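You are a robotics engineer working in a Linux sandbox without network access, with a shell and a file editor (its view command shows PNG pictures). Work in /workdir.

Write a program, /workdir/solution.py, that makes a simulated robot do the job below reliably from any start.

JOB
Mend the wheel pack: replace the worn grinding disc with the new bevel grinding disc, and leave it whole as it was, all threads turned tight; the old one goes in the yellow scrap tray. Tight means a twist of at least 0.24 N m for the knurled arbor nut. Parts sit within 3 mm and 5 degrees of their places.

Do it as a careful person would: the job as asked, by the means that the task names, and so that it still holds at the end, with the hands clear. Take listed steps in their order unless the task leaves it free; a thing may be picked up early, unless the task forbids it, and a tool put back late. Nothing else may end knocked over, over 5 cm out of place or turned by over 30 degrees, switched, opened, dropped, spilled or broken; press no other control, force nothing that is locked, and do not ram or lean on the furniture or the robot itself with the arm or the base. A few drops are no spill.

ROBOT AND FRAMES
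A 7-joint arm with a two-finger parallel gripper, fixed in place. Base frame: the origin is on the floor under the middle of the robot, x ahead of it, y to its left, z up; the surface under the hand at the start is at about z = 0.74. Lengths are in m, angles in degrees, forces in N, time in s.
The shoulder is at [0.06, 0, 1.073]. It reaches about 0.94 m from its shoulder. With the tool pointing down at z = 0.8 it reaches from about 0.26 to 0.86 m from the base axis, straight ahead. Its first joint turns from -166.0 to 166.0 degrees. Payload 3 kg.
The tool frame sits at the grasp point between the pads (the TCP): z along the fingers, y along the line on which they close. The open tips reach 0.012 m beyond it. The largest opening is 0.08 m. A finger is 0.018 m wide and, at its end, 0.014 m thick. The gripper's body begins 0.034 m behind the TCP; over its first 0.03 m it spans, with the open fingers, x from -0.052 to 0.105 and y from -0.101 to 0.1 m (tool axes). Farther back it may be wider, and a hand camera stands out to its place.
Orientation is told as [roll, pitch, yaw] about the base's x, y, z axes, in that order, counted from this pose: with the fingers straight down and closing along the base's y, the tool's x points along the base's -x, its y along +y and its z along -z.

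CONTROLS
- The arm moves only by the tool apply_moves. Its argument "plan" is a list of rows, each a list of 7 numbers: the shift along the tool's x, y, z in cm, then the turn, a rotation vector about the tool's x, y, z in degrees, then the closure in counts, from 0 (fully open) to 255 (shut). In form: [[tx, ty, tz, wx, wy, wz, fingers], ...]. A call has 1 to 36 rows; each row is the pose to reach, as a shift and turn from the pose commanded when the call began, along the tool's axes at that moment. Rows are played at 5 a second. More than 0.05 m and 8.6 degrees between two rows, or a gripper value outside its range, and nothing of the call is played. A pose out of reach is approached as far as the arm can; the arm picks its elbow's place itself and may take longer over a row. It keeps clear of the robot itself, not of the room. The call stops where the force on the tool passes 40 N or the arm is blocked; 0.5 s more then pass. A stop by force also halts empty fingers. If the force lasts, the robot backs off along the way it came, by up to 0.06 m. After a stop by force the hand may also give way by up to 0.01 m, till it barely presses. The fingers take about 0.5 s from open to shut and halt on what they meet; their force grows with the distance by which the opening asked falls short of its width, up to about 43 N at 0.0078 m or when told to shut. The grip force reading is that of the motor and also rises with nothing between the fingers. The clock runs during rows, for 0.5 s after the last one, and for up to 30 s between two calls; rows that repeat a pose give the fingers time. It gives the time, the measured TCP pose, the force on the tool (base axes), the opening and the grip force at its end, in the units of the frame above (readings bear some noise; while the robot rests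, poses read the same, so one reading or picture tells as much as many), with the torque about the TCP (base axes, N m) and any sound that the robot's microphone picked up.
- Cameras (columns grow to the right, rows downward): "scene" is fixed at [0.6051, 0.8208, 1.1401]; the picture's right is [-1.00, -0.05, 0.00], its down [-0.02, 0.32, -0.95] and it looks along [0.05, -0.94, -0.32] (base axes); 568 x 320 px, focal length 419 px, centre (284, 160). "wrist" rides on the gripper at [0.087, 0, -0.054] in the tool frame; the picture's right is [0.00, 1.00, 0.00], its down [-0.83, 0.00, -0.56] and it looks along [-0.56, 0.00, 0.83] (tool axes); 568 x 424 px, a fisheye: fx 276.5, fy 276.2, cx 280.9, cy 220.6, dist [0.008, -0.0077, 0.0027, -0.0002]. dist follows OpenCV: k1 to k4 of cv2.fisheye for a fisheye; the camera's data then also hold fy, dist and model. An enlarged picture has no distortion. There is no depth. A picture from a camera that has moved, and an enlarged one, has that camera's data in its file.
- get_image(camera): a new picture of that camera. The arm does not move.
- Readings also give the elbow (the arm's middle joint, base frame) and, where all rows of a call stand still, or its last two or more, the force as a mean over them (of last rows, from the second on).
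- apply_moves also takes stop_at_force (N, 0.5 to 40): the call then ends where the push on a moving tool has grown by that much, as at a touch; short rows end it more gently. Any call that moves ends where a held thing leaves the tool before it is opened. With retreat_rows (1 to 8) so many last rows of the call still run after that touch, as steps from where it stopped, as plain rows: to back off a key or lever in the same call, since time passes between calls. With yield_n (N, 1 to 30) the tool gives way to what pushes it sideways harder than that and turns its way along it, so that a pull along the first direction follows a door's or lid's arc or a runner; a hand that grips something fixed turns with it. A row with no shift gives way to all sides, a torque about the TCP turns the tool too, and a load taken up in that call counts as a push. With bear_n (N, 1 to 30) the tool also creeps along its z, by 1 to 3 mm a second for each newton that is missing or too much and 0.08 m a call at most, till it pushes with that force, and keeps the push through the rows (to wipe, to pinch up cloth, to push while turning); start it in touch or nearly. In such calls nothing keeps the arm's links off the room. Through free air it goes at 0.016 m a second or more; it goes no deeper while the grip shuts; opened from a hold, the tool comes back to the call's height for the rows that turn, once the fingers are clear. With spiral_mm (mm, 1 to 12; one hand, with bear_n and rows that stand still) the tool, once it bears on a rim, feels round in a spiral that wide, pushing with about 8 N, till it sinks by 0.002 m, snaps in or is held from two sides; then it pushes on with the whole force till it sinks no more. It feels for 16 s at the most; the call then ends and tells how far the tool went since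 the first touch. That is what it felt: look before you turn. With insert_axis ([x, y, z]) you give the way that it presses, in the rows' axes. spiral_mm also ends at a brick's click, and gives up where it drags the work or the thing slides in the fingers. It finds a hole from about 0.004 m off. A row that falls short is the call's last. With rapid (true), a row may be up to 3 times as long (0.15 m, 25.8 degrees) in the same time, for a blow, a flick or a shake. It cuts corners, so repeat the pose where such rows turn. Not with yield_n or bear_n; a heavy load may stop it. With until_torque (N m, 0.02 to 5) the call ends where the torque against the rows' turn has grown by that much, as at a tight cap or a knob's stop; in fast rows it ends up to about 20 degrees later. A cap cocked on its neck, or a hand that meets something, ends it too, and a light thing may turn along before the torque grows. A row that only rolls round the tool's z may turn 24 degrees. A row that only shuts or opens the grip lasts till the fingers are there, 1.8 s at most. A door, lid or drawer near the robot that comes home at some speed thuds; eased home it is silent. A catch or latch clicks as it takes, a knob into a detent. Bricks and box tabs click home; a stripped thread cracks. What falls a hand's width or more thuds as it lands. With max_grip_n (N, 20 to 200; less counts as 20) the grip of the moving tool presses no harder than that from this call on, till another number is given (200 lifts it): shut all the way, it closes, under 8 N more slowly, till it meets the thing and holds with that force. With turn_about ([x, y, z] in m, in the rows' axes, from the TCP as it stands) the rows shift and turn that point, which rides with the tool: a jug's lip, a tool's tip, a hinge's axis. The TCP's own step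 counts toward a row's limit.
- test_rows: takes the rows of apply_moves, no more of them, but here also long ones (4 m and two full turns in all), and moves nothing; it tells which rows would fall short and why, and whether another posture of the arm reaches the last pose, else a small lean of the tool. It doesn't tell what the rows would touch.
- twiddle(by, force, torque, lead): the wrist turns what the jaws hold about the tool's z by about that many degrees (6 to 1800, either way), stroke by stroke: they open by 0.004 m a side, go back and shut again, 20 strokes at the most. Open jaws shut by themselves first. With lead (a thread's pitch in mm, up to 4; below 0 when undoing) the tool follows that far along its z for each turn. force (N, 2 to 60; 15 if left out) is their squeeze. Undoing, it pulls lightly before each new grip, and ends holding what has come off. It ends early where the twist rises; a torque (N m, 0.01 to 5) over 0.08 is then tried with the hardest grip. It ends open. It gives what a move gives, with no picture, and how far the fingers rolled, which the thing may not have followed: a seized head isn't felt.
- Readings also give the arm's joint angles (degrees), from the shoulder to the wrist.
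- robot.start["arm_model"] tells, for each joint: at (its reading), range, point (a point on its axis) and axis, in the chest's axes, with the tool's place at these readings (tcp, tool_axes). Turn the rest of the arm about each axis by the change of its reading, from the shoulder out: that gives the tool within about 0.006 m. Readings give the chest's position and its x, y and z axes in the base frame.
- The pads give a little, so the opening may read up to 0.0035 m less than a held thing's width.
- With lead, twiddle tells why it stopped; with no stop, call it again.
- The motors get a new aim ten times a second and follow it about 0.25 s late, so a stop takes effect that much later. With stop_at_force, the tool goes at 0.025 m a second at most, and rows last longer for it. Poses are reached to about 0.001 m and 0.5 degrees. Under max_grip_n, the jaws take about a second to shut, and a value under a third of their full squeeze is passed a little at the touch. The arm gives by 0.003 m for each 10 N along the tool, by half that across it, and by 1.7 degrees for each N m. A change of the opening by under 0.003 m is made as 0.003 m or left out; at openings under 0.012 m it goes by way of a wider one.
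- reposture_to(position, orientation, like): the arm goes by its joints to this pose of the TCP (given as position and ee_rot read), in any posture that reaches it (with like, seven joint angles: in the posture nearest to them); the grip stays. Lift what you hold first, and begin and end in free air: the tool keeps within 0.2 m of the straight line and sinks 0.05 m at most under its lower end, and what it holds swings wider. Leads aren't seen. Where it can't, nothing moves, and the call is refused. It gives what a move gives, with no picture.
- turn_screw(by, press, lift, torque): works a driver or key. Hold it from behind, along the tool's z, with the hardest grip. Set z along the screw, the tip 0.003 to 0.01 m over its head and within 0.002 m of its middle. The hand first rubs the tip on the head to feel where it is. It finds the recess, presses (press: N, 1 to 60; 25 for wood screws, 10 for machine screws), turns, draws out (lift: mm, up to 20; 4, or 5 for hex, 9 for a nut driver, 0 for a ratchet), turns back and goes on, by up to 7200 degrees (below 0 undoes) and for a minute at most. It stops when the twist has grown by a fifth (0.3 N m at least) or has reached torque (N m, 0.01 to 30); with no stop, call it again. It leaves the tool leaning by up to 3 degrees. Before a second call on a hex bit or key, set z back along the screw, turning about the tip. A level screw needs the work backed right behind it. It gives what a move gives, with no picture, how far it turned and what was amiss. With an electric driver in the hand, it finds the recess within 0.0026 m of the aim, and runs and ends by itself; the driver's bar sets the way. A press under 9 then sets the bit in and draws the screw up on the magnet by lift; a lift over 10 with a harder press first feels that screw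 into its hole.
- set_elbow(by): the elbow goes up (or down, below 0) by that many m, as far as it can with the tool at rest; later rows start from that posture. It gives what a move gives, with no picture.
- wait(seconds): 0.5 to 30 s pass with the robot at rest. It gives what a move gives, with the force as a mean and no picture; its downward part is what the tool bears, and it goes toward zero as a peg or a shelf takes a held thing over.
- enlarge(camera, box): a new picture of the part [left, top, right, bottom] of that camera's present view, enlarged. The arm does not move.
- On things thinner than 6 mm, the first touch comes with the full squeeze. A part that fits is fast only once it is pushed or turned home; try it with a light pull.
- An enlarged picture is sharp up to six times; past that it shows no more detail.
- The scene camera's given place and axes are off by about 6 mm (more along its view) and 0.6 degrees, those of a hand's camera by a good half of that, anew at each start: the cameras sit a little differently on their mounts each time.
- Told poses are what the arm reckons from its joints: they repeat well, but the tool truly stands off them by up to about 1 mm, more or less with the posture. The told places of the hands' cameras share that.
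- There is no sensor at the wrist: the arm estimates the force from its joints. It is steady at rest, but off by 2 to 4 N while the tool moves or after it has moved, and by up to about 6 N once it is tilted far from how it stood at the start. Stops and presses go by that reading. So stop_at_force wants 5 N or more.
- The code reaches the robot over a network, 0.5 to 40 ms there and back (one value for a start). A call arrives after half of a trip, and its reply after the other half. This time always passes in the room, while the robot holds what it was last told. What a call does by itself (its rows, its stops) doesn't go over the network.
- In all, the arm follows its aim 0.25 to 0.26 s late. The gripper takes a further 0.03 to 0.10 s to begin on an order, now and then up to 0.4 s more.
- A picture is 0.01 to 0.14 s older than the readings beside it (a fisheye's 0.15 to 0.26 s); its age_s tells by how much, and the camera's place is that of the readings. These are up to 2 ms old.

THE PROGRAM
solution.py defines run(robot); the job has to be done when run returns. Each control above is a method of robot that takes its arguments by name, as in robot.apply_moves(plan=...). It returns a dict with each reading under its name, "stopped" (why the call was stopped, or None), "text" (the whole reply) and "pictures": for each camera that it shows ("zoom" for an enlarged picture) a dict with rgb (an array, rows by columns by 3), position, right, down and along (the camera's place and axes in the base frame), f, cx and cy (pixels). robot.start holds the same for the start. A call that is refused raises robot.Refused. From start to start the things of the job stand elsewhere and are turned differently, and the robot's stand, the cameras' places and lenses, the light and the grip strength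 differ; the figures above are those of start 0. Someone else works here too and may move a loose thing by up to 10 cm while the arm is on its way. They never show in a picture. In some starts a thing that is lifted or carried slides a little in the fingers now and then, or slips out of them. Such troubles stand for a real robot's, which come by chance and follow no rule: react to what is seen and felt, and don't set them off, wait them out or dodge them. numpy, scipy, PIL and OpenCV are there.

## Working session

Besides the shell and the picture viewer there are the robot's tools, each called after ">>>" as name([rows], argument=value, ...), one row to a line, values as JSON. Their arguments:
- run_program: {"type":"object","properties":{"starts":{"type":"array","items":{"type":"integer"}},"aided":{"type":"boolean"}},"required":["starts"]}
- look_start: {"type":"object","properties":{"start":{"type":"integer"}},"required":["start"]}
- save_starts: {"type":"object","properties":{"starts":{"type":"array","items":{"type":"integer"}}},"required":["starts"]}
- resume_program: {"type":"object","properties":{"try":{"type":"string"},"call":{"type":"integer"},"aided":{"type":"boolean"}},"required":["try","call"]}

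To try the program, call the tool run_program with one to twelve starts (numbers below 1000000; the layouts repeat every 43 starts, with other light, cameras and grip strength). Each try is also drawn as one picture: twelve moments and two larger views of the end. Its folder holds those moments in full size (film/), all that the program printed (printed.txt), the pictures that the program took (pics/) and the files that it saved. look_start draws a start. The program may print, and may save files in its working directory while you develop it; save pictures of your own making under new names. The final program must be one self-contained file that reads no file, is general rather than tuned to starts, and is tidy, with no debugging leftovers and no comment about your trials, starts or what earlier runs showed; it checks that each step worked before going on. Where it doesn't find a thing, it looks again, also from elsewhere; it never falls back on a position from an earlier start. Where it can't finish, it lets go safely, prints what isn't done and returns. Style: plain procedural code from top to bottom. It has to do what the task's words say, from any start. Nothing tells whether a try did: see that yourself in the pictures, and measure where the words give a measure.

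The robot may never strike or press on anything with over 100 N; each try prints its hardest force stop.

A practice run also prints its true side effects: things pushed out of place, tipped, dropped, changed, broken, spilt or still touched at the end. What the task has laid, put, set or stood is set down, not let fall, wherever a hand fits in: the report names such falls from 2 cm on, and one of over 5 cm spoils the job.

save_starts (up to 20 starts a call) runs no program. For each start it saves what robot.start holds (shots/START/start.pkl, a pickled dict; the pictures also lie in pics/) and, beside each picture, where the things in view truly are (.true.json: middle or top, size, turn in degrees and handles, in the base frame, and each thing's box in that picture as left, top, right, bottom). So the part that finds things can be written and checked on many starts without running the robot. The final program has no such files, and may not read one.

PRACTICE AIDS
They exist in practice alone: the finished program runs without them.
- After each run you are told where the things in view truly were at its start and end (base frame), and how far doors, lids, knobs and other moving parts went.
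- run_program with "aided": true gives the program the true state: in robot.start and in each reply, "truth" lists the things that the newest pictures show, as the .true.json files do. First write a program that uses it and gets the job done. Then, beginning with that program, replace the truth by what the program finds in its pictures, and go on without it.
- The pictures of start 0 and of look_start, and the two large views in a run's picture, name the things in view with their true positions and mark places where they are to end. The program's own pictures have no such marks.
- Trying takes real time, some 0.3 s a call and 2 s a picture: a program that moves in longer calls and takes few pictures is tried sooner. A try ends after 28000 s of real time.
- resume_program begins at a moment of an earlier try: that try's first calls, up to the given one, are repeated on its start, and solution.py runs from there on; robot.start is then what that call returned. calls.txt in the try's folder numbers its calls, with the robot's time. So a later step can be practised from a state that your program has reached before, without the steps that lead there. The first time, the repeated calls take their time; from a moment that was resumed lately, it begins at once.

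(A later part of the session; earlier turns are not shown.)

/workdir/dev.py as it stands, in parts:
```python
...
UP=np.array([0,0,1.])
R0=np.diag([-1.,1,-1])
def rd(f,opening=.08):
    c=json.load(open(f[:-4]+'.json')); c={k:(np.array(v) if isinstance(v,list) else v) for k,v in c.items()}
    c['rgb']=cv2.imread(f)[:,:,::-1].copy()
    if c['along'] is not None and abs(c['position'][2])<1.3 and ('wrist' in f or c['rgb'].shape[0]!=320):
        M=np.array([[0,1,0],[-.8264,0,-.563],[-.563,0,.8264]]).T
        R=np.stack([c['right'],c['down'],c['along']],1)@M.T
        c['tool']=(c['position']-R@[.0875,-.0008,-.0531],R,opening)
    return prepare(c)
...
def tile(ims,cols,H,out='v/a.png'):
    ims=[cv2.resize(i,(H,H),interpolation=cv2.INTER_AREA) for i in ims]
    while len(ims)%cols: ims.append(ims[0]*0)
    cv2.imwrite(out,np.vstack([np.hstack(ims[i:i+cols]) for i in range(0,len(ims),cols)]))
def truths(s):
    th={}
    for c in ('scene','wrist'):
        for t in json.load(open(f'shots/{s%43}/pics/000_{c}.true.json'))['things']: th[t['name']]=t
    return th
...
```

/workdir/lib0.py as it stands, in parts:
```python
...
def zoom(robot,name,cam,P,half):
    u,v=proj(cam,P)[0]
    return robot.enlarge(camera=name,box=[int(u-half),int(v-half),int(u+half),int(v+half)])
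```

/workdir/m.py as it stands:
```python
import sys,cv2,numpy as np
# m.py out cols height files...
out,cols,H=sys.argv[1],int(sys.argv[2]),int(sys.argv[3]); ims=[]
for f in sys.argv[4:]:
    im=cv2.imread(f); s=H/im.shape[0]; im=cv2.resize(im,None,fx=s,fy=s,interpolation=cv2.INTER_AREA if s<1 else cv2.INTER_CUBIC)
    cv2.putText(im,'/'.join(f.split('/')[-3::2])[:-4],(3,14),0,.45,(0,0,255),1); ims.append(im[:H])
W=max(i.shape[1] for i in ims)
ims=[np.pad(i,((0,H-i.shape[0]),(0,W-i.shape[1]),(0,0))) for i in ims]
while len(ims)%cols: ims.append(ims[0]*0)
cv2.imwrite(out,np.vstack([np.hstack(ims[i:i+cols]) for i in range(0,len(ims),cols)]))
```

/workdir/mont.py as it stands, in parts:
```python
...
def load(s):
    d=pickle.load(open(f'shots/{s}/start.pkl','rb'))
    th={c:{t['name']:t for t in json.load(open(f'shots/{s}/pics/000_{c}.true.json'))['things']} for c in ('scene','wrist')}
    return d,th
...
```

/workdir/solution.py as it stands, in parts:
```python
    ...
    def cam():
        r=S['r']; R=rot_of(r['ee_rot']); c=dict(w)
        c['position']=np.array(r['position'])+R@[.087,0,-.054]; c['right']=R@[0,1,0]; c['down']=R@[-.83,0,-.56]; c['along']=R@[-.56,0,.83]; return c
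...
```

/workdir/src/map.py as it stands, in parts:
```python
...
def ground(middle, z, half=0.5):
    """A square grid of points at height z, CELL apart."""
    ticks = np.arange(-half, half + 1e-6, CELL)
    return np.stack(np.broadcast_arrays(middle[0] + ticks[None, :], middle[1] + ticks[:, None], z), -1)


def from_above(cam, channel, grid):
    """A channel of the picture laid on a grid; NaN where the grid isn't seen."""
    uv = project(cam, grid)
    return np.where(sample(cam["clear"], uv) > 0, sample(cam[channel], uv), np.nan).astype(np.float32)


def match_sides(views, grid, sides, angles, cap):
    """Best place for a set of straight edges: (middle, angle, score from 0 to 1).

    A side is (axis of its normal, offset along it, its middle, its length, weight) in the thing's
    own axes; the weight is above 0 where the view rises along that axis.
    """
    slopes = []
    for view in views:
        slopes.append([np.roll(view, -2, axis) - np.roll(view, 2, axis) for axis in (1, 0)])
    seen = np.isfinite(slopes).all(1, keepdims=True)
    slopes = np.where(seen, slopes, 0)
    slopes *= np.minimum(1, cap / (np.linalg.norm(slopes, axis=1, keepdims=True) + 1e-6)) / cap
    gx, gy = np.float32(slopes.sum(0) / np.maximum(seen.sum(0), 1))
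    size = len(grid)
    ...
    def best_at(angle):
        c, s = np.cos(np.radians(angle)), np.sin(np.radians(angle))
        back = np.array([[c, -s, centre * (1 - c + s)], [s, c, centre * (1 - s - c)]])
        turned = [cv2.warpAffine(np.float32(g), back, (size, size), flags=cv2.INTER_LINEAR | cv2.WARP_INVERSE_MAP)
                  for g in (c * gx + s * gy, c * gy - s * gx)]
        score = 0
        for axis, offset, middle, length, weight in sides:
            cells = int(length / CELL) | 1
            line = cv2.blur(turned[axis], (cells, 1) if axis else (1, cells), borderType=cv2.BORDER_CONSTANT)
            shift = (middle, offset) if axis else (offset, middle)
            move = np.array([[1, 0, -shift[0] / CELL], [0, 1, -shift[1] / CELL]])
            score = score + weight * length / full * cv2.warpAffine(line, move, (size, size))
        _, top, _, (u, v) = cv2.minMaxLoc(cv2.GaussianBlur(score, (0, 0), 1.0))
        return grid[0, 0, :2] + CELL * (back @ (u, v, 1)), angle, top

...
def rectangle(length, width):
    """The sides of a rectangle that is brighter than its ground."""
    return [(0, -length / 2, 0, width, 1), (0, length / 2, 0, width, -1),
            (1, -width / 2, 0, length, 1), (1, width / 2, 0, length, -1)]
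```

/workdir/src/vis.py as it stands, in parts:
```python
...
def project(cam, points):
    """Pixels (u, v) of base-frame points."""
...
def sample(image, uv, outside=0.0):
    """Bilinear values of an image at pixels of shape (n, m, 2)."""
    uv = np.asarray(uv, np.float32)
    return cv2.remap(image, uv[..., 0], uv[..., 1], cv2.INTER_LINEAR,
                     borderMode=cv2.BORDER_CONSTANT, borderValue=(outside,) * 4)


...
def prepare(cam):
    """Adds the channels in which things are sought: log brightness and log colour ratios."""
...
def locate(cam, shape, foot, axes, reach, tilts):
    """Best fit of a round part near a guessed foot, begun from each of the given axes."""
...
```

View /workdir/v/c.png

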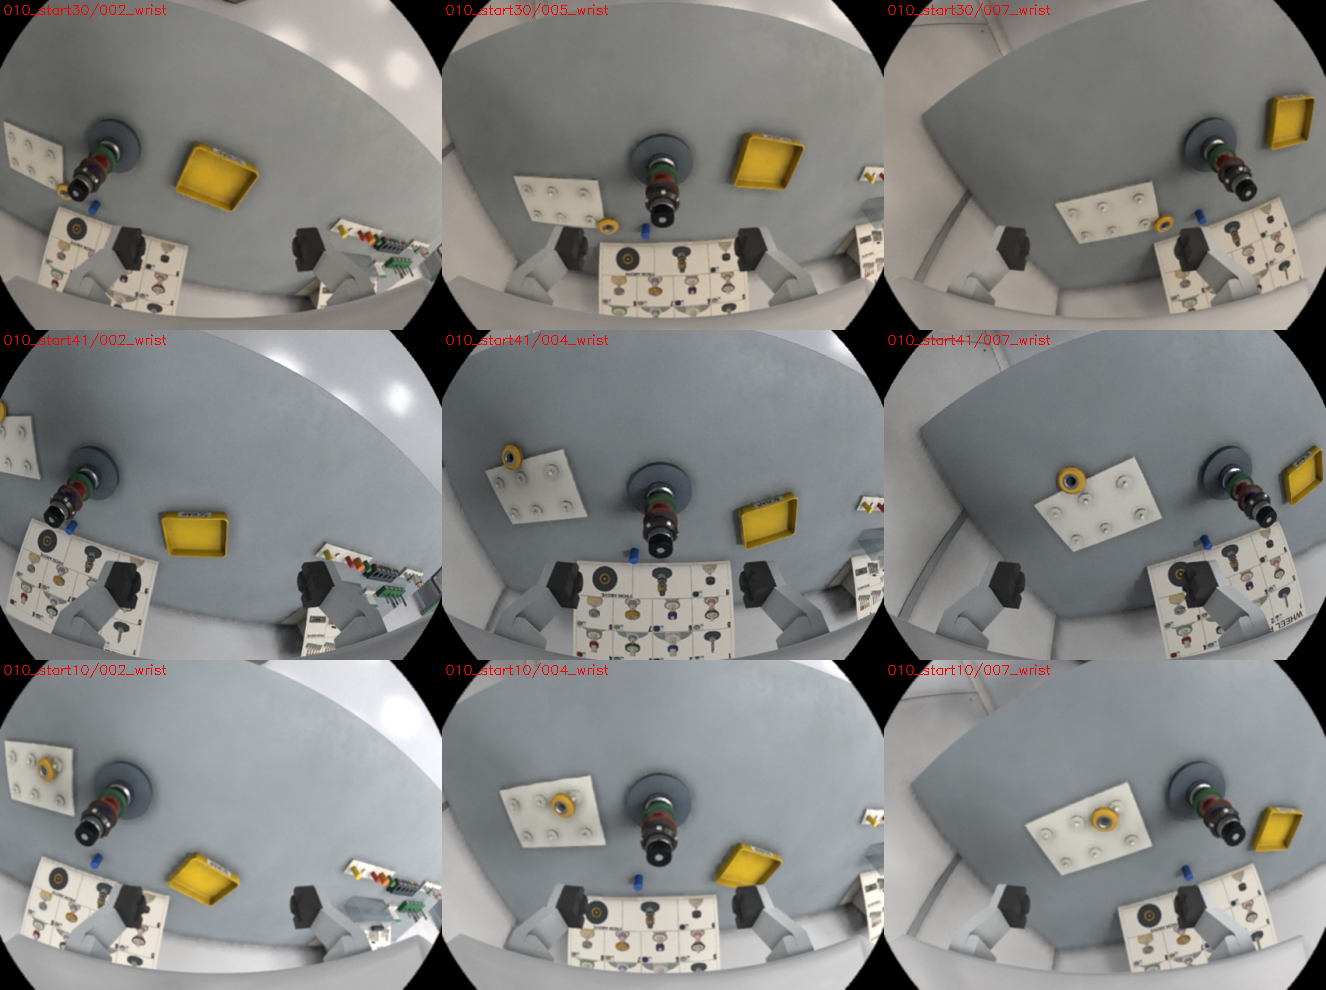

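```bash
cd /workdir && cat tab.py; python - <<'E'
import pickle,numpy as np
for s in (28,30,32,36,41,42,17,10):
    T={}
    for d in pickle.load(open(f'runs/010_start{s}/data.pkl','rb')):
        for t in d[-1] or []: T[t['name']]=t
    A=np.array(T['grinding arbor']['centre'][:2]); 
    out=[]
    for n in ('peg board','leaflet','blue sealing cap','yellow scrap tray'):
        if n in T:
            c=np.array(T[n].get('centre',T[n].get('top'))[:2])-A
            az=np.arctan2(A[1],A[0]-.06); R=np.array([[np.cos(az),np.sin(az)],[-np.sin(az),np.cos(az)]])
            out.append((n[:6],(R@c).round(3).tolist(),round(T[n]['yaw']-np.degrees(az)),T[n]['size']))
    print(s,out)
print(list(T))
E
```

```text
import json,pickle,numpy as np,glob
for s in range(46):
    d=pickle.load(open(f'shots/{s}/start.pkl','rb'))
    th={}
    for c in ('scene','wrist'):
        for t in json.load(open(f'shots/{s}/pics/000_{c}.true.json'))['things']: th.setdefault(t['name'],t)
    a=th['grinding arbor']
    print(s,'tcp',d['position'],d['ee_rot'],'cam',np.round(d['pictures']['scene']['position'],2),d['pictures']['scene']['f'],'chest',d['chest position'])
    print('   arbor',a['centre'],a['size'],a['yaw'],'r=%.3f'%np.hypot(a['centre'][0]-.06,a['centre'][1]),a['foot_top_z'])
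    st=[t for t in th.values() if 'centre' in t and t is not a and np.hypot(t['centre'][0]-a['centre'][0],t['centre'][1]-a['centre'][1])<.01]
    st.sort(key=lambda t:t['centre'][2])
    print('   ',' | '.join('%s %d/%d'%(t['name'].replace(' grinding disc','D').replace(' spacer','S'),t['size'][0]*1000,t['size'][2]*1000) for t in st))
    for t in th.values():
        if t is not a and t not in st: print('      ',t['name'],t.get('centre',t.get('top')),t['size'],t['yaw'],t.get('tilt'),t.get('foot_top_z'))
28 [('peg bo', [0.017, -0.314], -109, [0.232, 0.162, 0.024]), ('leafle', [0.355, -0.175], -103, [0.42, 0.193, 0.265]), ('blue s', [0.181, -0.171], -119, [0.023, 0.023, 0.037]), ('yellow', [0.078, 0.185], -91, [0.134, 0.114])]
30 [('peg bo', [0.118, -0.262], -93, [0.232, 0.162, 0.024]), ('leafle', [0.362, 0.03], -88, [0.42, 0.193, 0.265]), ('blue s', [0.197, -0.043], -101, [0.023, 0.023, 0.037]), ('yellow', [-0.004, 0.228], -96, [0.134, 0.114])]
32 [('peg bo', [0.023, -0.314], -77, [0.232, 0.162, 0.024]), ('leafle', [0.228, -0.075], -80, [0.42, 0.193, 0.265]), ('blue s', [0.087, -0.105], -87, [0.023, 0.023, 0.037]), ('yellow', [-0.1, 0.155], -69, [0.134, 0.114])]
36 [('peg bo', [0.007, -0.303], -69, [0.232, 0.162, 0.024]), ('leafle', [0.279, -0.1], -97, [0.42, 0.193, 0.265]), ('blue s', [0.101, -0.112], -108, [0.023, 0.023, 0.037]), ('yellow', [-0.037, 0.221], -74, [0.134, 0.114])]
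41 [('peg bo', [0.0, -0.287], -82, [0.232, 0.162, 0.024]), ('leafle', [0.316, -0.019], -89, [0.42, 0.193, 0.265]), ('blue s', [0.178, -0.064], -102, [0.023, 0.023, 0.037]), ('yellow', [0.076, 0.256], -71, [0.134, 0.114])]
42 [('peg bo', [-0.035, -0.259], -97, [0.232, 0.162, 0.024]), ('leafle', [0.277, 0.046], -97, [0.42, 0.193, 0.265]), ('blue s', [0.095, -0.084], -107, [0.023, 0.023, 0.037]), ('yellow', [-0.039, 0.23], -112, [0.134, 0.114])]
17 [('peg bo', [-0.171, -0.277], -101, [0.232, 0.162, 0.024]), ('leafle', [0.229, -0.049], -101, [0.42, 0.193, 0.265]), ('blue s', [0.053, -0.123], -113, [0.023, 0.023, 0.037]), ('yellow', [-0.138, 0.116], -100, [0.134, 0.114])]
10 [('peg bo', [0.026, -0.24], -87, [0.232, 0.162, 0.024]), ('leafle', [0.382, -0.047], -88, [0.42, 0.193, 0.265]), ('blue s', [0.208, -0.052], -98, [0.023, 0.023, 0.037]), ('yellow', [0.173, 0.225], -110, [0.134, 0.114])]
['grinding arbor', 'flat grinding disc', 'red spacer', 'conical grinding disc', 'purple spacer', 'bevel grinding disc', 'clamp flange', 'knurled arbor nut', 'worn grinding disc', 'yellow scrap tray', 'scrap tray', 'peg board', 'blue sealing cap', 'leaflet']
```

```bash
cd /workdir && cat > t7.py <<'E'
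from dev import *
CELL=.002; TABLE=.74
exec(open('src/map.py').read())
def arbor_votes(cam, grid):
    """How much each place of a grid looks like the foot of the wheel pack, from 0 to 1."""
    toward = np.arctan2(cam["position"][1] - grid[..., 1], cam["position"][0] - grid[..., 0])
    dark = np.clip(-cam["grey"] / 0.9, 0, 1)
    bands = [(0.028, 0.804, np.clip(-cam["red"] / 0.25, 0, 1)),
             (0.027, 0.841, np.clip(cam["red"] / 0.3, 0, 1)),
             (0.027, 0.868, dark), (0.017, 0.897, dark)]
    votes = 1.0
    for radius, z, likeness in bands:
        likeness = np.float32(likeness * cam["clear"])
        band = 0
        for turn in (-0.7, 0, 0.7):
            rim = np.stack([grid[..., 0] + radius * np.cos(toward + turn), grid[..., 1] + radius * np.sin(toward + turn),
                            np.full(toward.shape, z)], -1)
            band = band + sample(likeness, project(cam, rim)) / 3
        votes = votes * band
    return votes
G=ground((.45,.2),TABLE,.7)[::2,::2]
for s in range(46):
    d=pickle.load(open(f'shots/{s}/start.pkl','rb')); A=np.array(truths(s)['grinding arbor']['centre'])[:2]; o=[]
    for n in ('scene','wrist'):
        c=dict(d['pictures'][n])
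        if n=='wrist': c['tool']=(np.array(d['position']),Rotation.from_euler('xyz',d['ee_rot'],degrees=True).as_matrix()@R0,.08)
        t0=time.time(); prepare(c); v=arbor_votes(c,G); e=np.linalg.norm(G[...,:2]-A,axis=2)
        i=np.argmax(v); o.append('%s %.2f err %3d other %.2f'%(n,v.flat[i],e.flat[i]*1e3,v[e>.09].max()))
    print(s,' | '.join(o),round(time.time()-t0,2))
E
python t7.py
```

```text
0 scene 1.00 err  54 other 0.14 | wrist 0.91 err   2 other 0.03 0.16
1 scene 0.73 err   5 other 0.03 | wrist 0.62 err  15 other 0.02 0.15
2 scene 0.96 err  37 other 0.04 | wrist 0.95 err   1 other 0.03 0.13
3 scene 0.95 err  23 other 0.04 | wrist 0.88 err   9 other 0.06 0.14
4 scene 0.72 err   7 other 0.04 | wrist 0.79 err   4 other 0.01 0.15
5 scene 0.83 err  19 other 0.04 | wrist 0.05 err  15 other 0.01 0.14
6 scene 0.77 err  11 other 0.03 | wrist 0.87 err   6 other 0.01 0.13
7 scene 0.84 err  12 other 0.02 | wrist 0.94 err   5 other 0.09 0.14
8 scene 0.99 err  36 other 0.03 | wrist 0.80 err   7 other 0.01 0.14
9 scene 1.00 err  41 other 0.06 | wrist 0.91 err   7 other 0.01 0.14
10 scene 0.93 err   6 other 0.02 | wrist 0.87 err   7 other 0.02 0.14
11 scene 0.92 err  16 other 0.07 | wrist 0.93 err   8 other 0.01 0.15
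12 scene 0.93 err  26 other 0.05 | wrist 0.81 err   6 other 0.03 0.13
13 scene 0.79 err   8 other 0.02 | wrist 0.94 err   1 other 0.02 0.14
14 scene 0.96 err  11 other 0.04 | wrist 0.73 err   8 other 0.00 0.14
15 scene 0.87 err  45 other 0.07 | wrist 0.85 err   0 other 0.02 0.14
16 scene 0.85 err   9 other 0.03 | wrist 0.86 err   0 other 0.00 0.15
17 scene 0.90 err  11 other 0.05 | wrist 0.64 err   3 other 0.02 0.14
18 scene 0.84 err   3 other 0.04 | wrist 0.96 err   0 other 0.01 0.15
19 scene 0.79 err  16 other 0.05 | wrist 0.88 err   8 other 0.01 0.15
20 scene 0.78 err   3 other 0.05 | wrist 0.51 err   8 other 0.01 0.14
21 scene 0.85 err  28 other 0.06 | wrist 0.91 err   9 other 0.01 0.15
22 scene 0.70 err  16 other 0.02 | wrist 0.01 err 249 other 0.01 0.16
23 scene 0.89 err   8 other 0.03 | wrist 0.96 err   4 other 0.00 0.15
24 scene 0.92 err   9 other 0.03 | wrist 0.91 err   1 other 0.01 0.14
25 scene 0.92 err   9 other 0.08 | wrist 0.29 err   5 other 0.02 0.14
26 scene 0.92 err  12 other 0.07 | wrist 0.98 err   0 other 0.01 0.14
27 scene 0.76 err  12 other 0.03 | wrist 0.94 err   3 other 0.01 0.15
28 scene 0.83 err   6 other 0.03 | wrist 0.22 err  17 other 0.02 0.16
29 scene 0.76 err   3 other 0.05 | wrist 0.01 err 214 other 0.01 0.14
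30 scene 0.72 err  38 other 0.09 | wrist 0.79 err   5 other 0.02 0.15
31 scene 0.76 err   5 other 0.04 | wrist 0.95 err   5 other 0.04 0.15
32 scene 0.81 err  38 other 0.07 | wrist 0.83 err   6 other 0.02 0.16
33 scene 0.97 err  11 other 0.06 | wrist 0.86 err   3 other 0.02 0.16
34 scene 0.88 err  11 other 0.04 | wrist 0.71 err   7 other 0.02 0.14
35 scene 0.71 err  15 other 0.03 | wrist 0.90 err   1 other 0.01 0.15
36 scene 0.96 err   3 other 0.03 | wrist 0.96 err  10 other 0.01 0.13
37 scene 0.95 err  29 other 0.05 | wrist 0.81 err   2 other 0.01 0.13
38 scene 0.88 err  37 other 0.02 | wrist 0.82 err   5 other 0.04 0.14
39 scene 0.80 err  13 other 0.04 | wrist 0.99 err   2 other 0.00 0.15
40 scene 0.92 err  15 other 0.02 | wrist 0.77 err   7 other 0.01 0.14
41 scene 0.91 err  32 other 0.04 | wrist 0.65 err   4 other 0.01 0.16
42 scene 0.80 err  11 other 0.02 | wrist 0.24 err  16 other 0.02 0.15
43 scene 0.85 err   6 other 0.06 | wrist 0.86 err   6 other 0.02 0.14
44 scene 0.70 err  47 other 0.05 | wrist 0.03 err   2 other 0.02 0.15
45 scene 0.91 err   4 other 0.02 | wrist 0.01 err 198 other 0.01 0.14
```

```bash
cd /workdir && cat > t8.py <<'E'
from dev import *
CELL=.002; TABLE=.74
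exec(open('src/map.py').read())
NUT=dict(rings=[(.0168,.0166,(0,90),'grey',1),(.0179,0,(-90,0),'grey',1),(.00514,.016,(90,),'grey',-1)],covers=[])
DISC=dict(rings=[(.027,0,(-90,0),'blue',1),(.027,.0086,(0,46),'blue',1),(.0213,.014,(46,90),'blue',1),(.0161,.014,(90,),'blue',-1)],covers=[])
def corrected(c,y):
    c=dict(c); p,R,o=c['tool']; Q=R@Rotation.from_rotvec(np.radians(y[3:6])).as_matrix()@R.T
    c['position']=c['position']+R@y[:3]*1e-3
    for k in ('right','down','along'): c[k]=Q@c[k]
    return c
CAL={}
for s in (28,30,32,36,41,42,17,10):
    f0=np.array(truths(s)['knurled arbor nut']['centre'])*[1,1,0]+[0,0,.888]; V=[]
    for f in sorted(glob.glob(f'runs/010_start{s}/pics/*zoom.png'))[:5]:
        c=rd(f); foot,a,q=locate(c,NUT,f0,[UP],.016,False); top=foot+[0,0,.016]; V.append((c,project(c,top),np.linalg.norm(top-c['position']),q))
    for sig in (.007,):
        def fun(y):
            P=np.r_[y[6:8]*1e-3+f0[:2],.904]; out=[]
            for c,uv,d,q in V:
                k=corrected(c,y); out+=[(project(k,P)-uv)/c['f']*d*1e3/.25,[(np.linalg.norm(P-k['position'])/d-1)/sig]]
            return np.concatenate(out+[y[:3]/4,y[3:6]/.4])
        o=optimize.least_squares(fun,np.zeros(8)); y=o.x; CAL[s]=y
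        c=corrected(rd(sorted(glob.glob(f'runs/010_start{s}/pics/*zoom.png'))[5]),y); D=np.array(truths(s)['bevel grinding disc']['centre'])
        f,a,q=locate(c,DISC,D-[0,0,.007],[UP],.012,True)
        print(s,y.round(1),'res',abs(o.fun[:15].reshape(5,3)[:,:2]*.25).max().round(2),'scale%',(o.fun[2:15:3]*sig*100).round(1),'q',np.round([v[3] for v in V],2),'disc err',((f+.007*a-D)*1e3).round(1))
pickle.dump(CAL,open('v/cal.pkl','wb'))
ims=[]
for s in CAL:
    T={}
    for d in pickle.load(open(f'runs/010_start{s}/data.pkl','rb')):
        for t in d[-1] or []: T[t['name']]=t
    fs=sorted(glob.glob(f'runs/010_start{s}/pics/*wrist.png')); A=np.array(truths(s)['grinding arbor']['centre']); B=T['peg board']
    for k in (3,4):
        c=corrected(rd(fs[k]),CAL[s]); G=ground(B['centre'],.748,.2); v=[from_above(c,'grey',G)]
        best=max(((match_sides(v,G,rectangle(l,w),[B['yaw']],.25),l,w) for l in (.224,.226,.228,.23,.232) for w in (.156,.158,.16,.162)),key=lambda x:x[0][2])
        print(s,k,best[1:],((best[0][0]-B['centre'][:2])*1e3).round(1),round(best[0][1]-B['yaw'],1),round(best[0][2],2))
    b=best[0]; a=np.radians(b[1]); tx=np.arange(-.14,.14,.0005); P=np.stack(np.broadcast_arrays(b[0][0]+tx[None]*np.cos(a)-tx[:,None]*np.sin(a),b[0][1]+tx[None]*np.sin(a)+tx[:,None]*np.cos(a),.754),-1)
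    im=sample(c['rgb'],project(c,P))[:,:,::-1].copy()
    for x in (-.076,0,.076):
        for y in (-.041,.041): cv2.circle(im,(int((x+.14)/.0005),int((y+.14)/.0005)),28,(0,0,255),1)
    ims.append(im)
tile(ims[:6],3,430,'v/b.png')
E
python t8.py
```

```text
28 [ 4.   1.2 -5.1  0.1 -0.1  0.6 -0.2  0.7] res 0.25 scale% [-0.3 -0.  -0.1 -0.1 -0.2] q [0.99 0.99 0.98 0.94 0.98] disc err [-1.   1.6 -0.7]
30 [ 0.9  1.3 -4.7  0.6  0.1  0.4 -1.7 -0.4] res 0.54 scale% [-0.1  0.1 -0.2  0.3 -0.4] q [0.96 0.99 0.98 0.95 0.99] disc err [-0.7 -0.8 -0.7]
32 [ 1.8  0.2 -1.1  0.2  0.2 -0.  -1.7 -0.3] res 0.14 scale% [-0.2  0.2 -0.1 -0.1  0.1] q [1.   1.   1.   0.94 0.99] disc err [-2.  -0.3 -0.1]
36 [-3.  -2.7  4.9 -0.   0.3  0.4  0.4  0.6] res 0.48 scale% [-0.2  0.3  0.1  0.   0.2] q [1.   1.   0.99 0.96 0.99] disc err [-0.6  0.4 -0.1]
41 [-3.4 -0.4  3.2 -0.  -0.2 -0.  -1.3  0.6] res 0.2 scale% [-0.4  0.1 -0.1 -0.2  0.1] q [0.99 0.99 0.99 0.95 0.99] disc err [-0.1  0.5  0.4]
42 [-5.2  3.5  0.5 -0.3 -0.2  0.  -0.5 -1.4] res 0.26 scale% [-0.7 -0.6  0.   0.2  0.2] q [0.97 0.99 0.98 0.9  0.99] disc err [-1.2 -1.5  0.9]
17 [-0.7  0.8 -1.8  0.2  0.2  0.   1.7 -1. ] res 0.27 scale% [-0.5 -0.1  0.   0.2  0. ] q [0.9  0.99 0.99 0.96 1.  ] disc err [ 1.7 -0.5  1. ]
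10 [ 2.2  0.1 -6.4 -0.1  0.1 -0.1  0.7 -0.7] res 0.11 scale% [-0.8  0.1 -0.1  0.2 -0. ] q [0.89 0.99 1.   0.96 0.98] disc err [0.9 0.2 0.2]
28 3 (0.232, 0.16) [-1.4 -1.4] 0.0 0.94
28 4 (0.228, 0.16) [-4.2  1.4] 0.0 0.59
30 3 (0.232, 0.162) [-1.5 -1.4] -0.5 0.87
30 4 (0.232, 0.16) [-1.5 -1.4] -0.5 0.86
32 3 (0.232, 0.16) [-5.7 -2.8] -0.5 0.94
32 4 (0.232, 0.16) [-5.7  0. ] -0.5 0.9
36 3 (0.232, 0.16) [-3.1 -3.3] -0.5 0.88
36 4 (0.228, 0.16) [-2.5 -1.3] -0.5 0.87
41 3 (0.232, 0.16) [0. 0.] 0.0 0.91
41 4 (0.232, 0.16) [0. 0.] 0.0 0.86
42 3 (0.232, 0.16) [-1.4 -4.2] 0.0 0.93
42 4 (0.232, 0.16) [-2.8 -2.8] 0.0 0.93
17 3 (0.228, 0.16) [ 1.5 -1.4] 0.0 0.89
17 4 (0.232, 0.16) [ 2.9 -2.7] 0.0 0.88
10 3 (0.232, 0.162) [ 1.4 -1.4] 0.0 0.94
10 4 (0.232, 0.16) [0. 0.] 0.0 0.9
```

View /workdir/v/b.png

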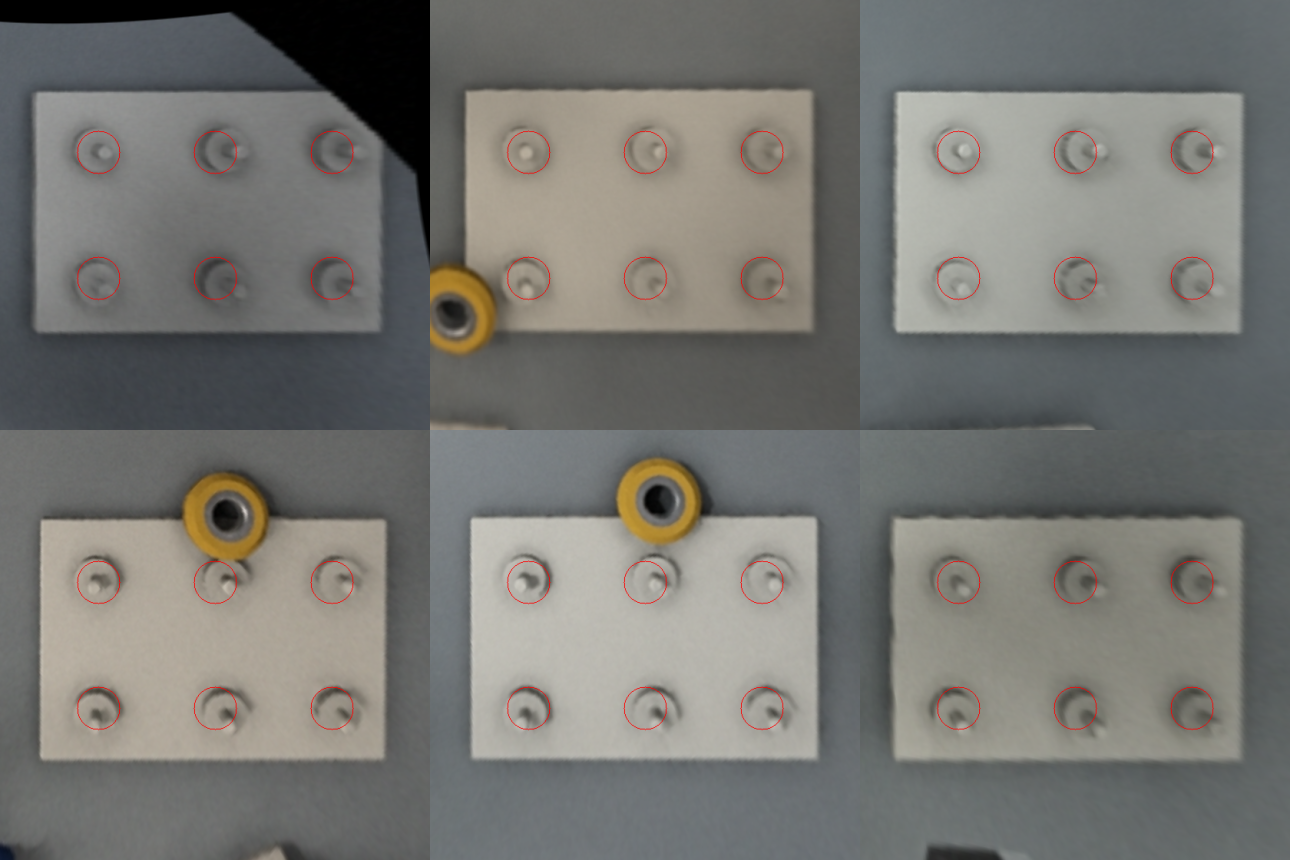

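```bash
cd /workdir && python - <<'E'
s=open('src/map.py').read()
s=s.replace("""            score = score + weight * length / full * cv2.warpAffine(line, move, (size, size))
""","""            share = weight * length / full * cv2.warpAffine(line, move, (size, size))
            score = score + (share if middle == 0 else np.minimum(share, 0))
""")
s=s.replace("""    own axes; the weight is above 0 where the view rises along that axis.
""","""    own axes; the weight is above 0 where the view rises along that axis. A side whose middle is
    not 0 marks where an edge must have ended, and can only lower the score.
""")
open('src/map.py','w').write(s)
E
cat > t9.py <<'E'
exec(open('t8.py').read().split('CAL={}')[0]); CAL=pickle.load(open('v/cal.pkl','rb'))
ims=[]
for s in CAL:
    T={}
    for d in pickle.load(open(f'runs/010_start{s}/data.pkl','rb')):
        for t in d[-1] or []: T[t['name']]=t
    A=np.array(truths(s)['grinding arbor']['centre']); cams=[corrected(rd(f),CAL[s]) for f in sorted(glob.glob(f'runs/010_start{s}/pics/*wrist.png'))[1:4]]
    az=np.degrees(np.arctan2(A[1],A[0]-.06)); u=np.array([np.cos(np.radians(az)),np.sin(np.radians(az))])
    G=ground(A[:2]+.2*u,.745,.45); V=[from_above(c,'grey',G) for c in cams]
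    for sides in ([(0,0,0,.40,1),(0,0,.27,.10,-2),(0,0,-.27,.10,-2)],):
        t0=time.time(); x=match_sides(V,G,sides,np.arange(az-40,az+40,2),.25)
        e=(x[0]-T['leaflet']['centre'][:2]); a=np.radians(x[1])
        print(s,round(x[1]-T['leaflet']['yaw'],1),round(x[2],2),(np.array([e@[np.cos(a),np.sin(a)],e@[-np.sin(a),np.cos(a)]])*1e3).round(0),round(time.time()-t0,1))
    im=cv2.cvtColor(np.uint8(np.clip(np.nan_to_num(np.nanmean(V,0),nan=-2)*150+128,0,255)),cv2.COLOR_GRAY2BGR)
    p=[tuple(np.int32((x[0]+k*.21*np.array([-np.sin(a),np.cos(a)])-G[0,0,:2])/CELL).tolist()) for k in (-1,1)]; cv2.line(im,*p,(0,0,255),1); ims.append(im)
tile(ims,4,320,'v/b.png')
E
python t9.py 2>&1 | grep -v -i warn
```

```text
  im=cv2.cvtColor(np.uint8(np.clip(np.nan_to_num(np.nanmean(V,0),nan=-2)*150+128,0,255)),cv2.COLOR_GRAY2BGR)
28 89.3 0.9 [-99.  -4.] 0.2
30 89.7 0.84 [-101.   -7.] 0.2
32 90.0 0.76 [-104.   -5.] 0.2
36 89.2 0.9 [-100.    2.] 0.2
41 89.4 0.89 [-94.  -4.] 0.2
42 90.3 0.78 [-99.   4.] 0.2
17 89.2 0.81 [-96.  -9.] 0.2
10 89.6 0.72 [-96.  -8.] 0.2
```

```bash
cd /workdir
ls runs/009_start0 runs/008_start0 runs/008_start0/pics runs/007_start0/pics; cut -c1-175 runs/009_start0/printed.txt | tail -42; grep -i -A1 twid runs/008_start0/printed.txt | cut -c1-330 | head -12; python - <<'E'
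import json,numpy as np
from dev import truths
r=[(round(float(np.hypot(truths(s)['grinding arbor']['centre'][0]-.06,truths(s)['grinding arbor']['centre'][1])),3),s) for s in range(43)]
print(sorted(r)[:5],sorted(r)[-6:])
E
```

```text
runs/007_start0/pics:
020_zoom.json
020_zoom.png
021_scene.json
021_scene.png
025_zoom.json
025_zoom.png
026_zoom.json
026_zoom.png
033_wrist.json
033_wrist.png
034_zoom.json
034_zoom.png
037_wrist.json
037_wrist.png
038_zoom.json
038_zoom.png
042_zoom.json
042_zoom.png
044_zoom.json
044_zoom.png
045_zoom.json
045_zoom.png
052_wrist.json
052_wrist.png
053_zoom.json
053_zoom.png
056_wrist.json
056_wrist.png
057_zoom.json
057_zoom.png
060_zoom.json
060_zoom.png
062_zoom.json
062_zoom.png
063_zoom.json
063_zoom.png

runs/008_start0:
calls.txt
film
film.png
pics
printed.txt
solution.py

runs/008_start0/pics:
065_zoom.json
065_zoom.png
066_scene.json
066_scene.png
078_zoom.json
078_zoom.png
085_zoom.json
085_zoom.png
091_zoom.json
091_zoom.png
096_zoom.json
096_zoom.png
100_zoom.json
100_zoom.png
107_zoom.json
107_zoom.png
113_zoom.json
113_zoom.png
116_zoom.json
116_zoom.png
128_zoom.json
128_zoom.png
131_zoom.json
131_zoom.png
134_zoom.json
134_zoom.png
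137_zoom.json
137_zoom.png
140_zoom.json
140_zoom.png

runs/009_start0:
calls.txt
film
film.png
pics
printed.txt
solution.py
 t 475.3 p [0.6191, 0.0143, 0.9021] [0.6, 1.1, -1.3] F [-0.4, 1.9, -1.4] T [-0.3, -0.16, -0.09] o 0.0509 0.1 st None ['zoom']
go t 478.8 p [0.619, 0.0134, 0.9025] [0.2, 0.1, 89.7] F [0.7, 1.5, -1.9] T [-0.2, -0.01, -0.18] o 0.0477 0.1 st None []
go t 479.7 p [0.6188, 0.0142, 0.9025] [-0.2, -0.4, 90.2] F [0.6, 1.4, -1.6] T [-0.14, 0.0, -0.17] o 0.0477 0.0 st None []
go t 480.8 p [0.6191, 0.0142, 0.9024] [-0.1, 0.0, 90.1] F [2.0, 1.2, -1.8] T [-0.11, 0.02, -0.26] o 0.0326 43.3 st None []
[-0.1, 0.0, 88.1] [-0.24, 0.18, -0.11] [-1.5, 1.7, 0.1] None None []
[-0.1, 0.0, 86.2] [-0.23, -0.25, -0.1] [-0.5, 1.9, -1.3] None None [('grinding ', [0.619, 0.014], -79.0), ('knurled a', [0.619, 0.014], -80.0)]
[-0.1, 0.0, 84.1] [-0.26, -0.21, -0.03] [2.2, 2.1, -1.5] None None []
[-0.1, 0.0, 82.2] [-0.28, 0.22, -0.09] [2.0, 2.0, -1.0] None None [('grinding ', [0.619, 0.014], -79.0), ('knurled a', [0.619, 0.014], -84.0)]
[0.0, 0.1, 80.1] [-0.3, -0.11, -0.05] [2.8, 2.9, -0.9] None None []
[0.0, 0.1, 78.3] [-0.25, 0.18, -0.07] [4.0, 2.8, -0.8] None None [('grinding ', [0.619, 0.014], -79.0), ('knurled a', [0.619, 0.014], -87.0)]
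[0.0, 0.1, 76.1] [-0.3, -0.56, 0.01] [0.2, 3.1, -1.1] None None []
[0.0, 0.1, 74.3] [-0.32, -0.57, -0.04] [-0.1, 2.4, -1.3] None None [('grinding ', [0.619, 0.014], -79.0), ('knurled a', [0.619, 0.014], -91.0)]
[0.0, 0.0, 72.2] [-0.35, -0.47, 0.01] [0.2, 2.1, -1.1] None None []
[0.0, 0.0, 70.2] [-0.44, -0.42, 0.14] [1.0, 2.2, -1.1] None None [('grinding ', [0.619, 0.014], -79.0), ('knurled a', [0.619, 0.014], -95.0)]
[0.0, 0.1, 68.4] [-0.08, 0.09, 0.1] [-2.3, 1.9, 1.5] None None []
[0.0, 0.1, 66.4] [-0.45, 0.14, 0.06] [1.1, 2.4, -1.6] None None [('grinding ', [0.619, 0.014], -79.0), ('knurled a', [0.619, 0.014], -98.0)]
[0.0, 0.1, 64.5] [-0.27, -0.04, 0.1] [-1.7, 2.3, 0.3] None None []
[0.0, 0.2, 62.5] [-0.17, 0.3, 0.16] [-0.8, 2.1, 0.4] None None [('grinding ', [0.619, 0.014], -79.0), ('knurled a', [0.619, 0.014], -102.0)]
[0.0, 0.2, 60.5] [-0.14, -0.05, 0.21] [-0.6, 2.1, -1.4] None None []
[0.0, 0.2, 58.6] [-0.18, 0.01, 0.26] [-0.2, 2.1, -2.0] None None [('grinding ', [0.619, 0.014], -79.0), ('knurled a', [0.619, 0.014], -106.0)]
[0.0, 0.3, 56.7] [-0.67, -0.13, 0.37] [-0.4, 3.3, -2.2] None None []
[0.0, 0.3, 54.7] [-0.86, -0.28, 0.31] [-0.7, 3.5, -2.2] None None [('grinding ', [0.619, 0.014], -79.0), ('knurled a', [0.619, 0.014], -109.0)]
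[0.0, 0.4, 52.8] [-0.02, 0.09, 0.43] [-1.0, 2.3, -1.1] None None []
[0.0, 0.4, 50.6] [-0.18, 0.08, 0.14] [-0.4, 1.7, -1.6] None None [('grinding ', [0.619, 0.014], -80.0), ('knurled a', [0.619, 0.014], -113.0)]
[-0.1, 0.2, 48.7] [-0.08, -0.12, 0.48] [-2.3, 2.1, -0.4] None None []
[0.0, 0.3, 46.7] [-0.09, -0.15, 0.48] [-2.2, 1.9, 0.1] None None [('grinding ', [0.619, 0.014], -80.0), ('knurled a', [0.619, 0.014], -116.0)]
[0.0, 0.3, 44.8] [-0.44, -0.37, 0.45] [-1.5, 2.1, -1.3] None None []
[0.0, 0.4, 42.6] [-0.44, -0.28, 0.12] [-0.2, 1.3, -1.8] None None [('grinding ', [0.619, 0.014], -80.0), ('knurled a', [0.619, 0.014], -118.0)]
[-0.1, 0.0, 40.7] [0.33, -0.01, 0.29] [-0.4, -0.6, -1.3] None None []
[-0.1, 0.1, 38.6] [-0.32, -0.37, 0.18] [-1.1, 0.1, -2.0] None None [('grinding ', [0.619, 0.014], -80.0), ('knurled a', [0.619, 0.014], -121.0)]
[0.05, -0.14, -0.15]
[-0.1, 0.1, 36.2] [0.01, -0.15, -0.18]
[-0.1, 0.1, 33.8] [-0.04, -0.12, -0.2]
[-0.1, 0.1, 32.1] [-0.1, -0.15, -0.15]
[-0.1, 0.1, 29.8] [-0.12, -0.02, -0.15]
[-0.1, 0.1, 31.8] [-0.18, 0.08, -0.16]
[-0.1, 0.1, 34.0] [-0.21, 0.07, -0.12]
[-0.1, 0.1, 35.9] [-0.2, 0.07, -0.11]
[-0.1, 0.1, 38.0] [-0.28, 0.07, -0.15]
[(0.484, 15), (0.498, 14), (0.549, 10), (0.559, 0), (0.596, 19)] [(0.775, 25), (0.775, 41), (0.778, 12), (0.778, 22), (0.796, 17), (0.797, 36)]
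```

```bash
cd /workdir && cat t5.py; python m.py v/a.png 5 270 runs/007_start0/pics/{025,026,042,044,045,060,062,063}_zoom.png runs/008_start0/pics/{078,085,091,096,100,107,113,116,128,131,134,140}_zoom.png
```

```text
from dev import *
ims=[]
for s in (28,30,32,36):
    A=np.array(truths(s)['grinding arbor']['centre']); t=np.arange(-.45,.45,.002)
    G=np.stack(np.broadcast_arrays(A[0]+t[:,None],A[1]+t[None,:],.74),-1); Ls=[]
    for k,f in enumerate(sorted(glob.glob(f'runs/010_start{s}/pics/*wrist.png'))[1:4]):
        c=rd(f); uv=project(c,G); ok=sample(c['clear'],uv)>0
        Ls.append(np.where(ok[...,None],np.stack([sample(c[n],uv) for n in ('grey','red','blue')],-1),np.nan))
        if k==1: ims.append(sample(c['rgb'],uv)[:,:,::-1]*ok[...,None])
    L=np.array(Ls); m=np.nanmedian(L,0)
    ims.append(np.uint8(np.clip(np.nan_to_num(np.stack([128+m[...,0]*200,128+m[...,0]*200+(m[...,1]-m[...,2])*0,128+(m[...,1]-m[...,2])*500],-1)),0,255)))
tile(ims,4,420,'v/b.png')
```

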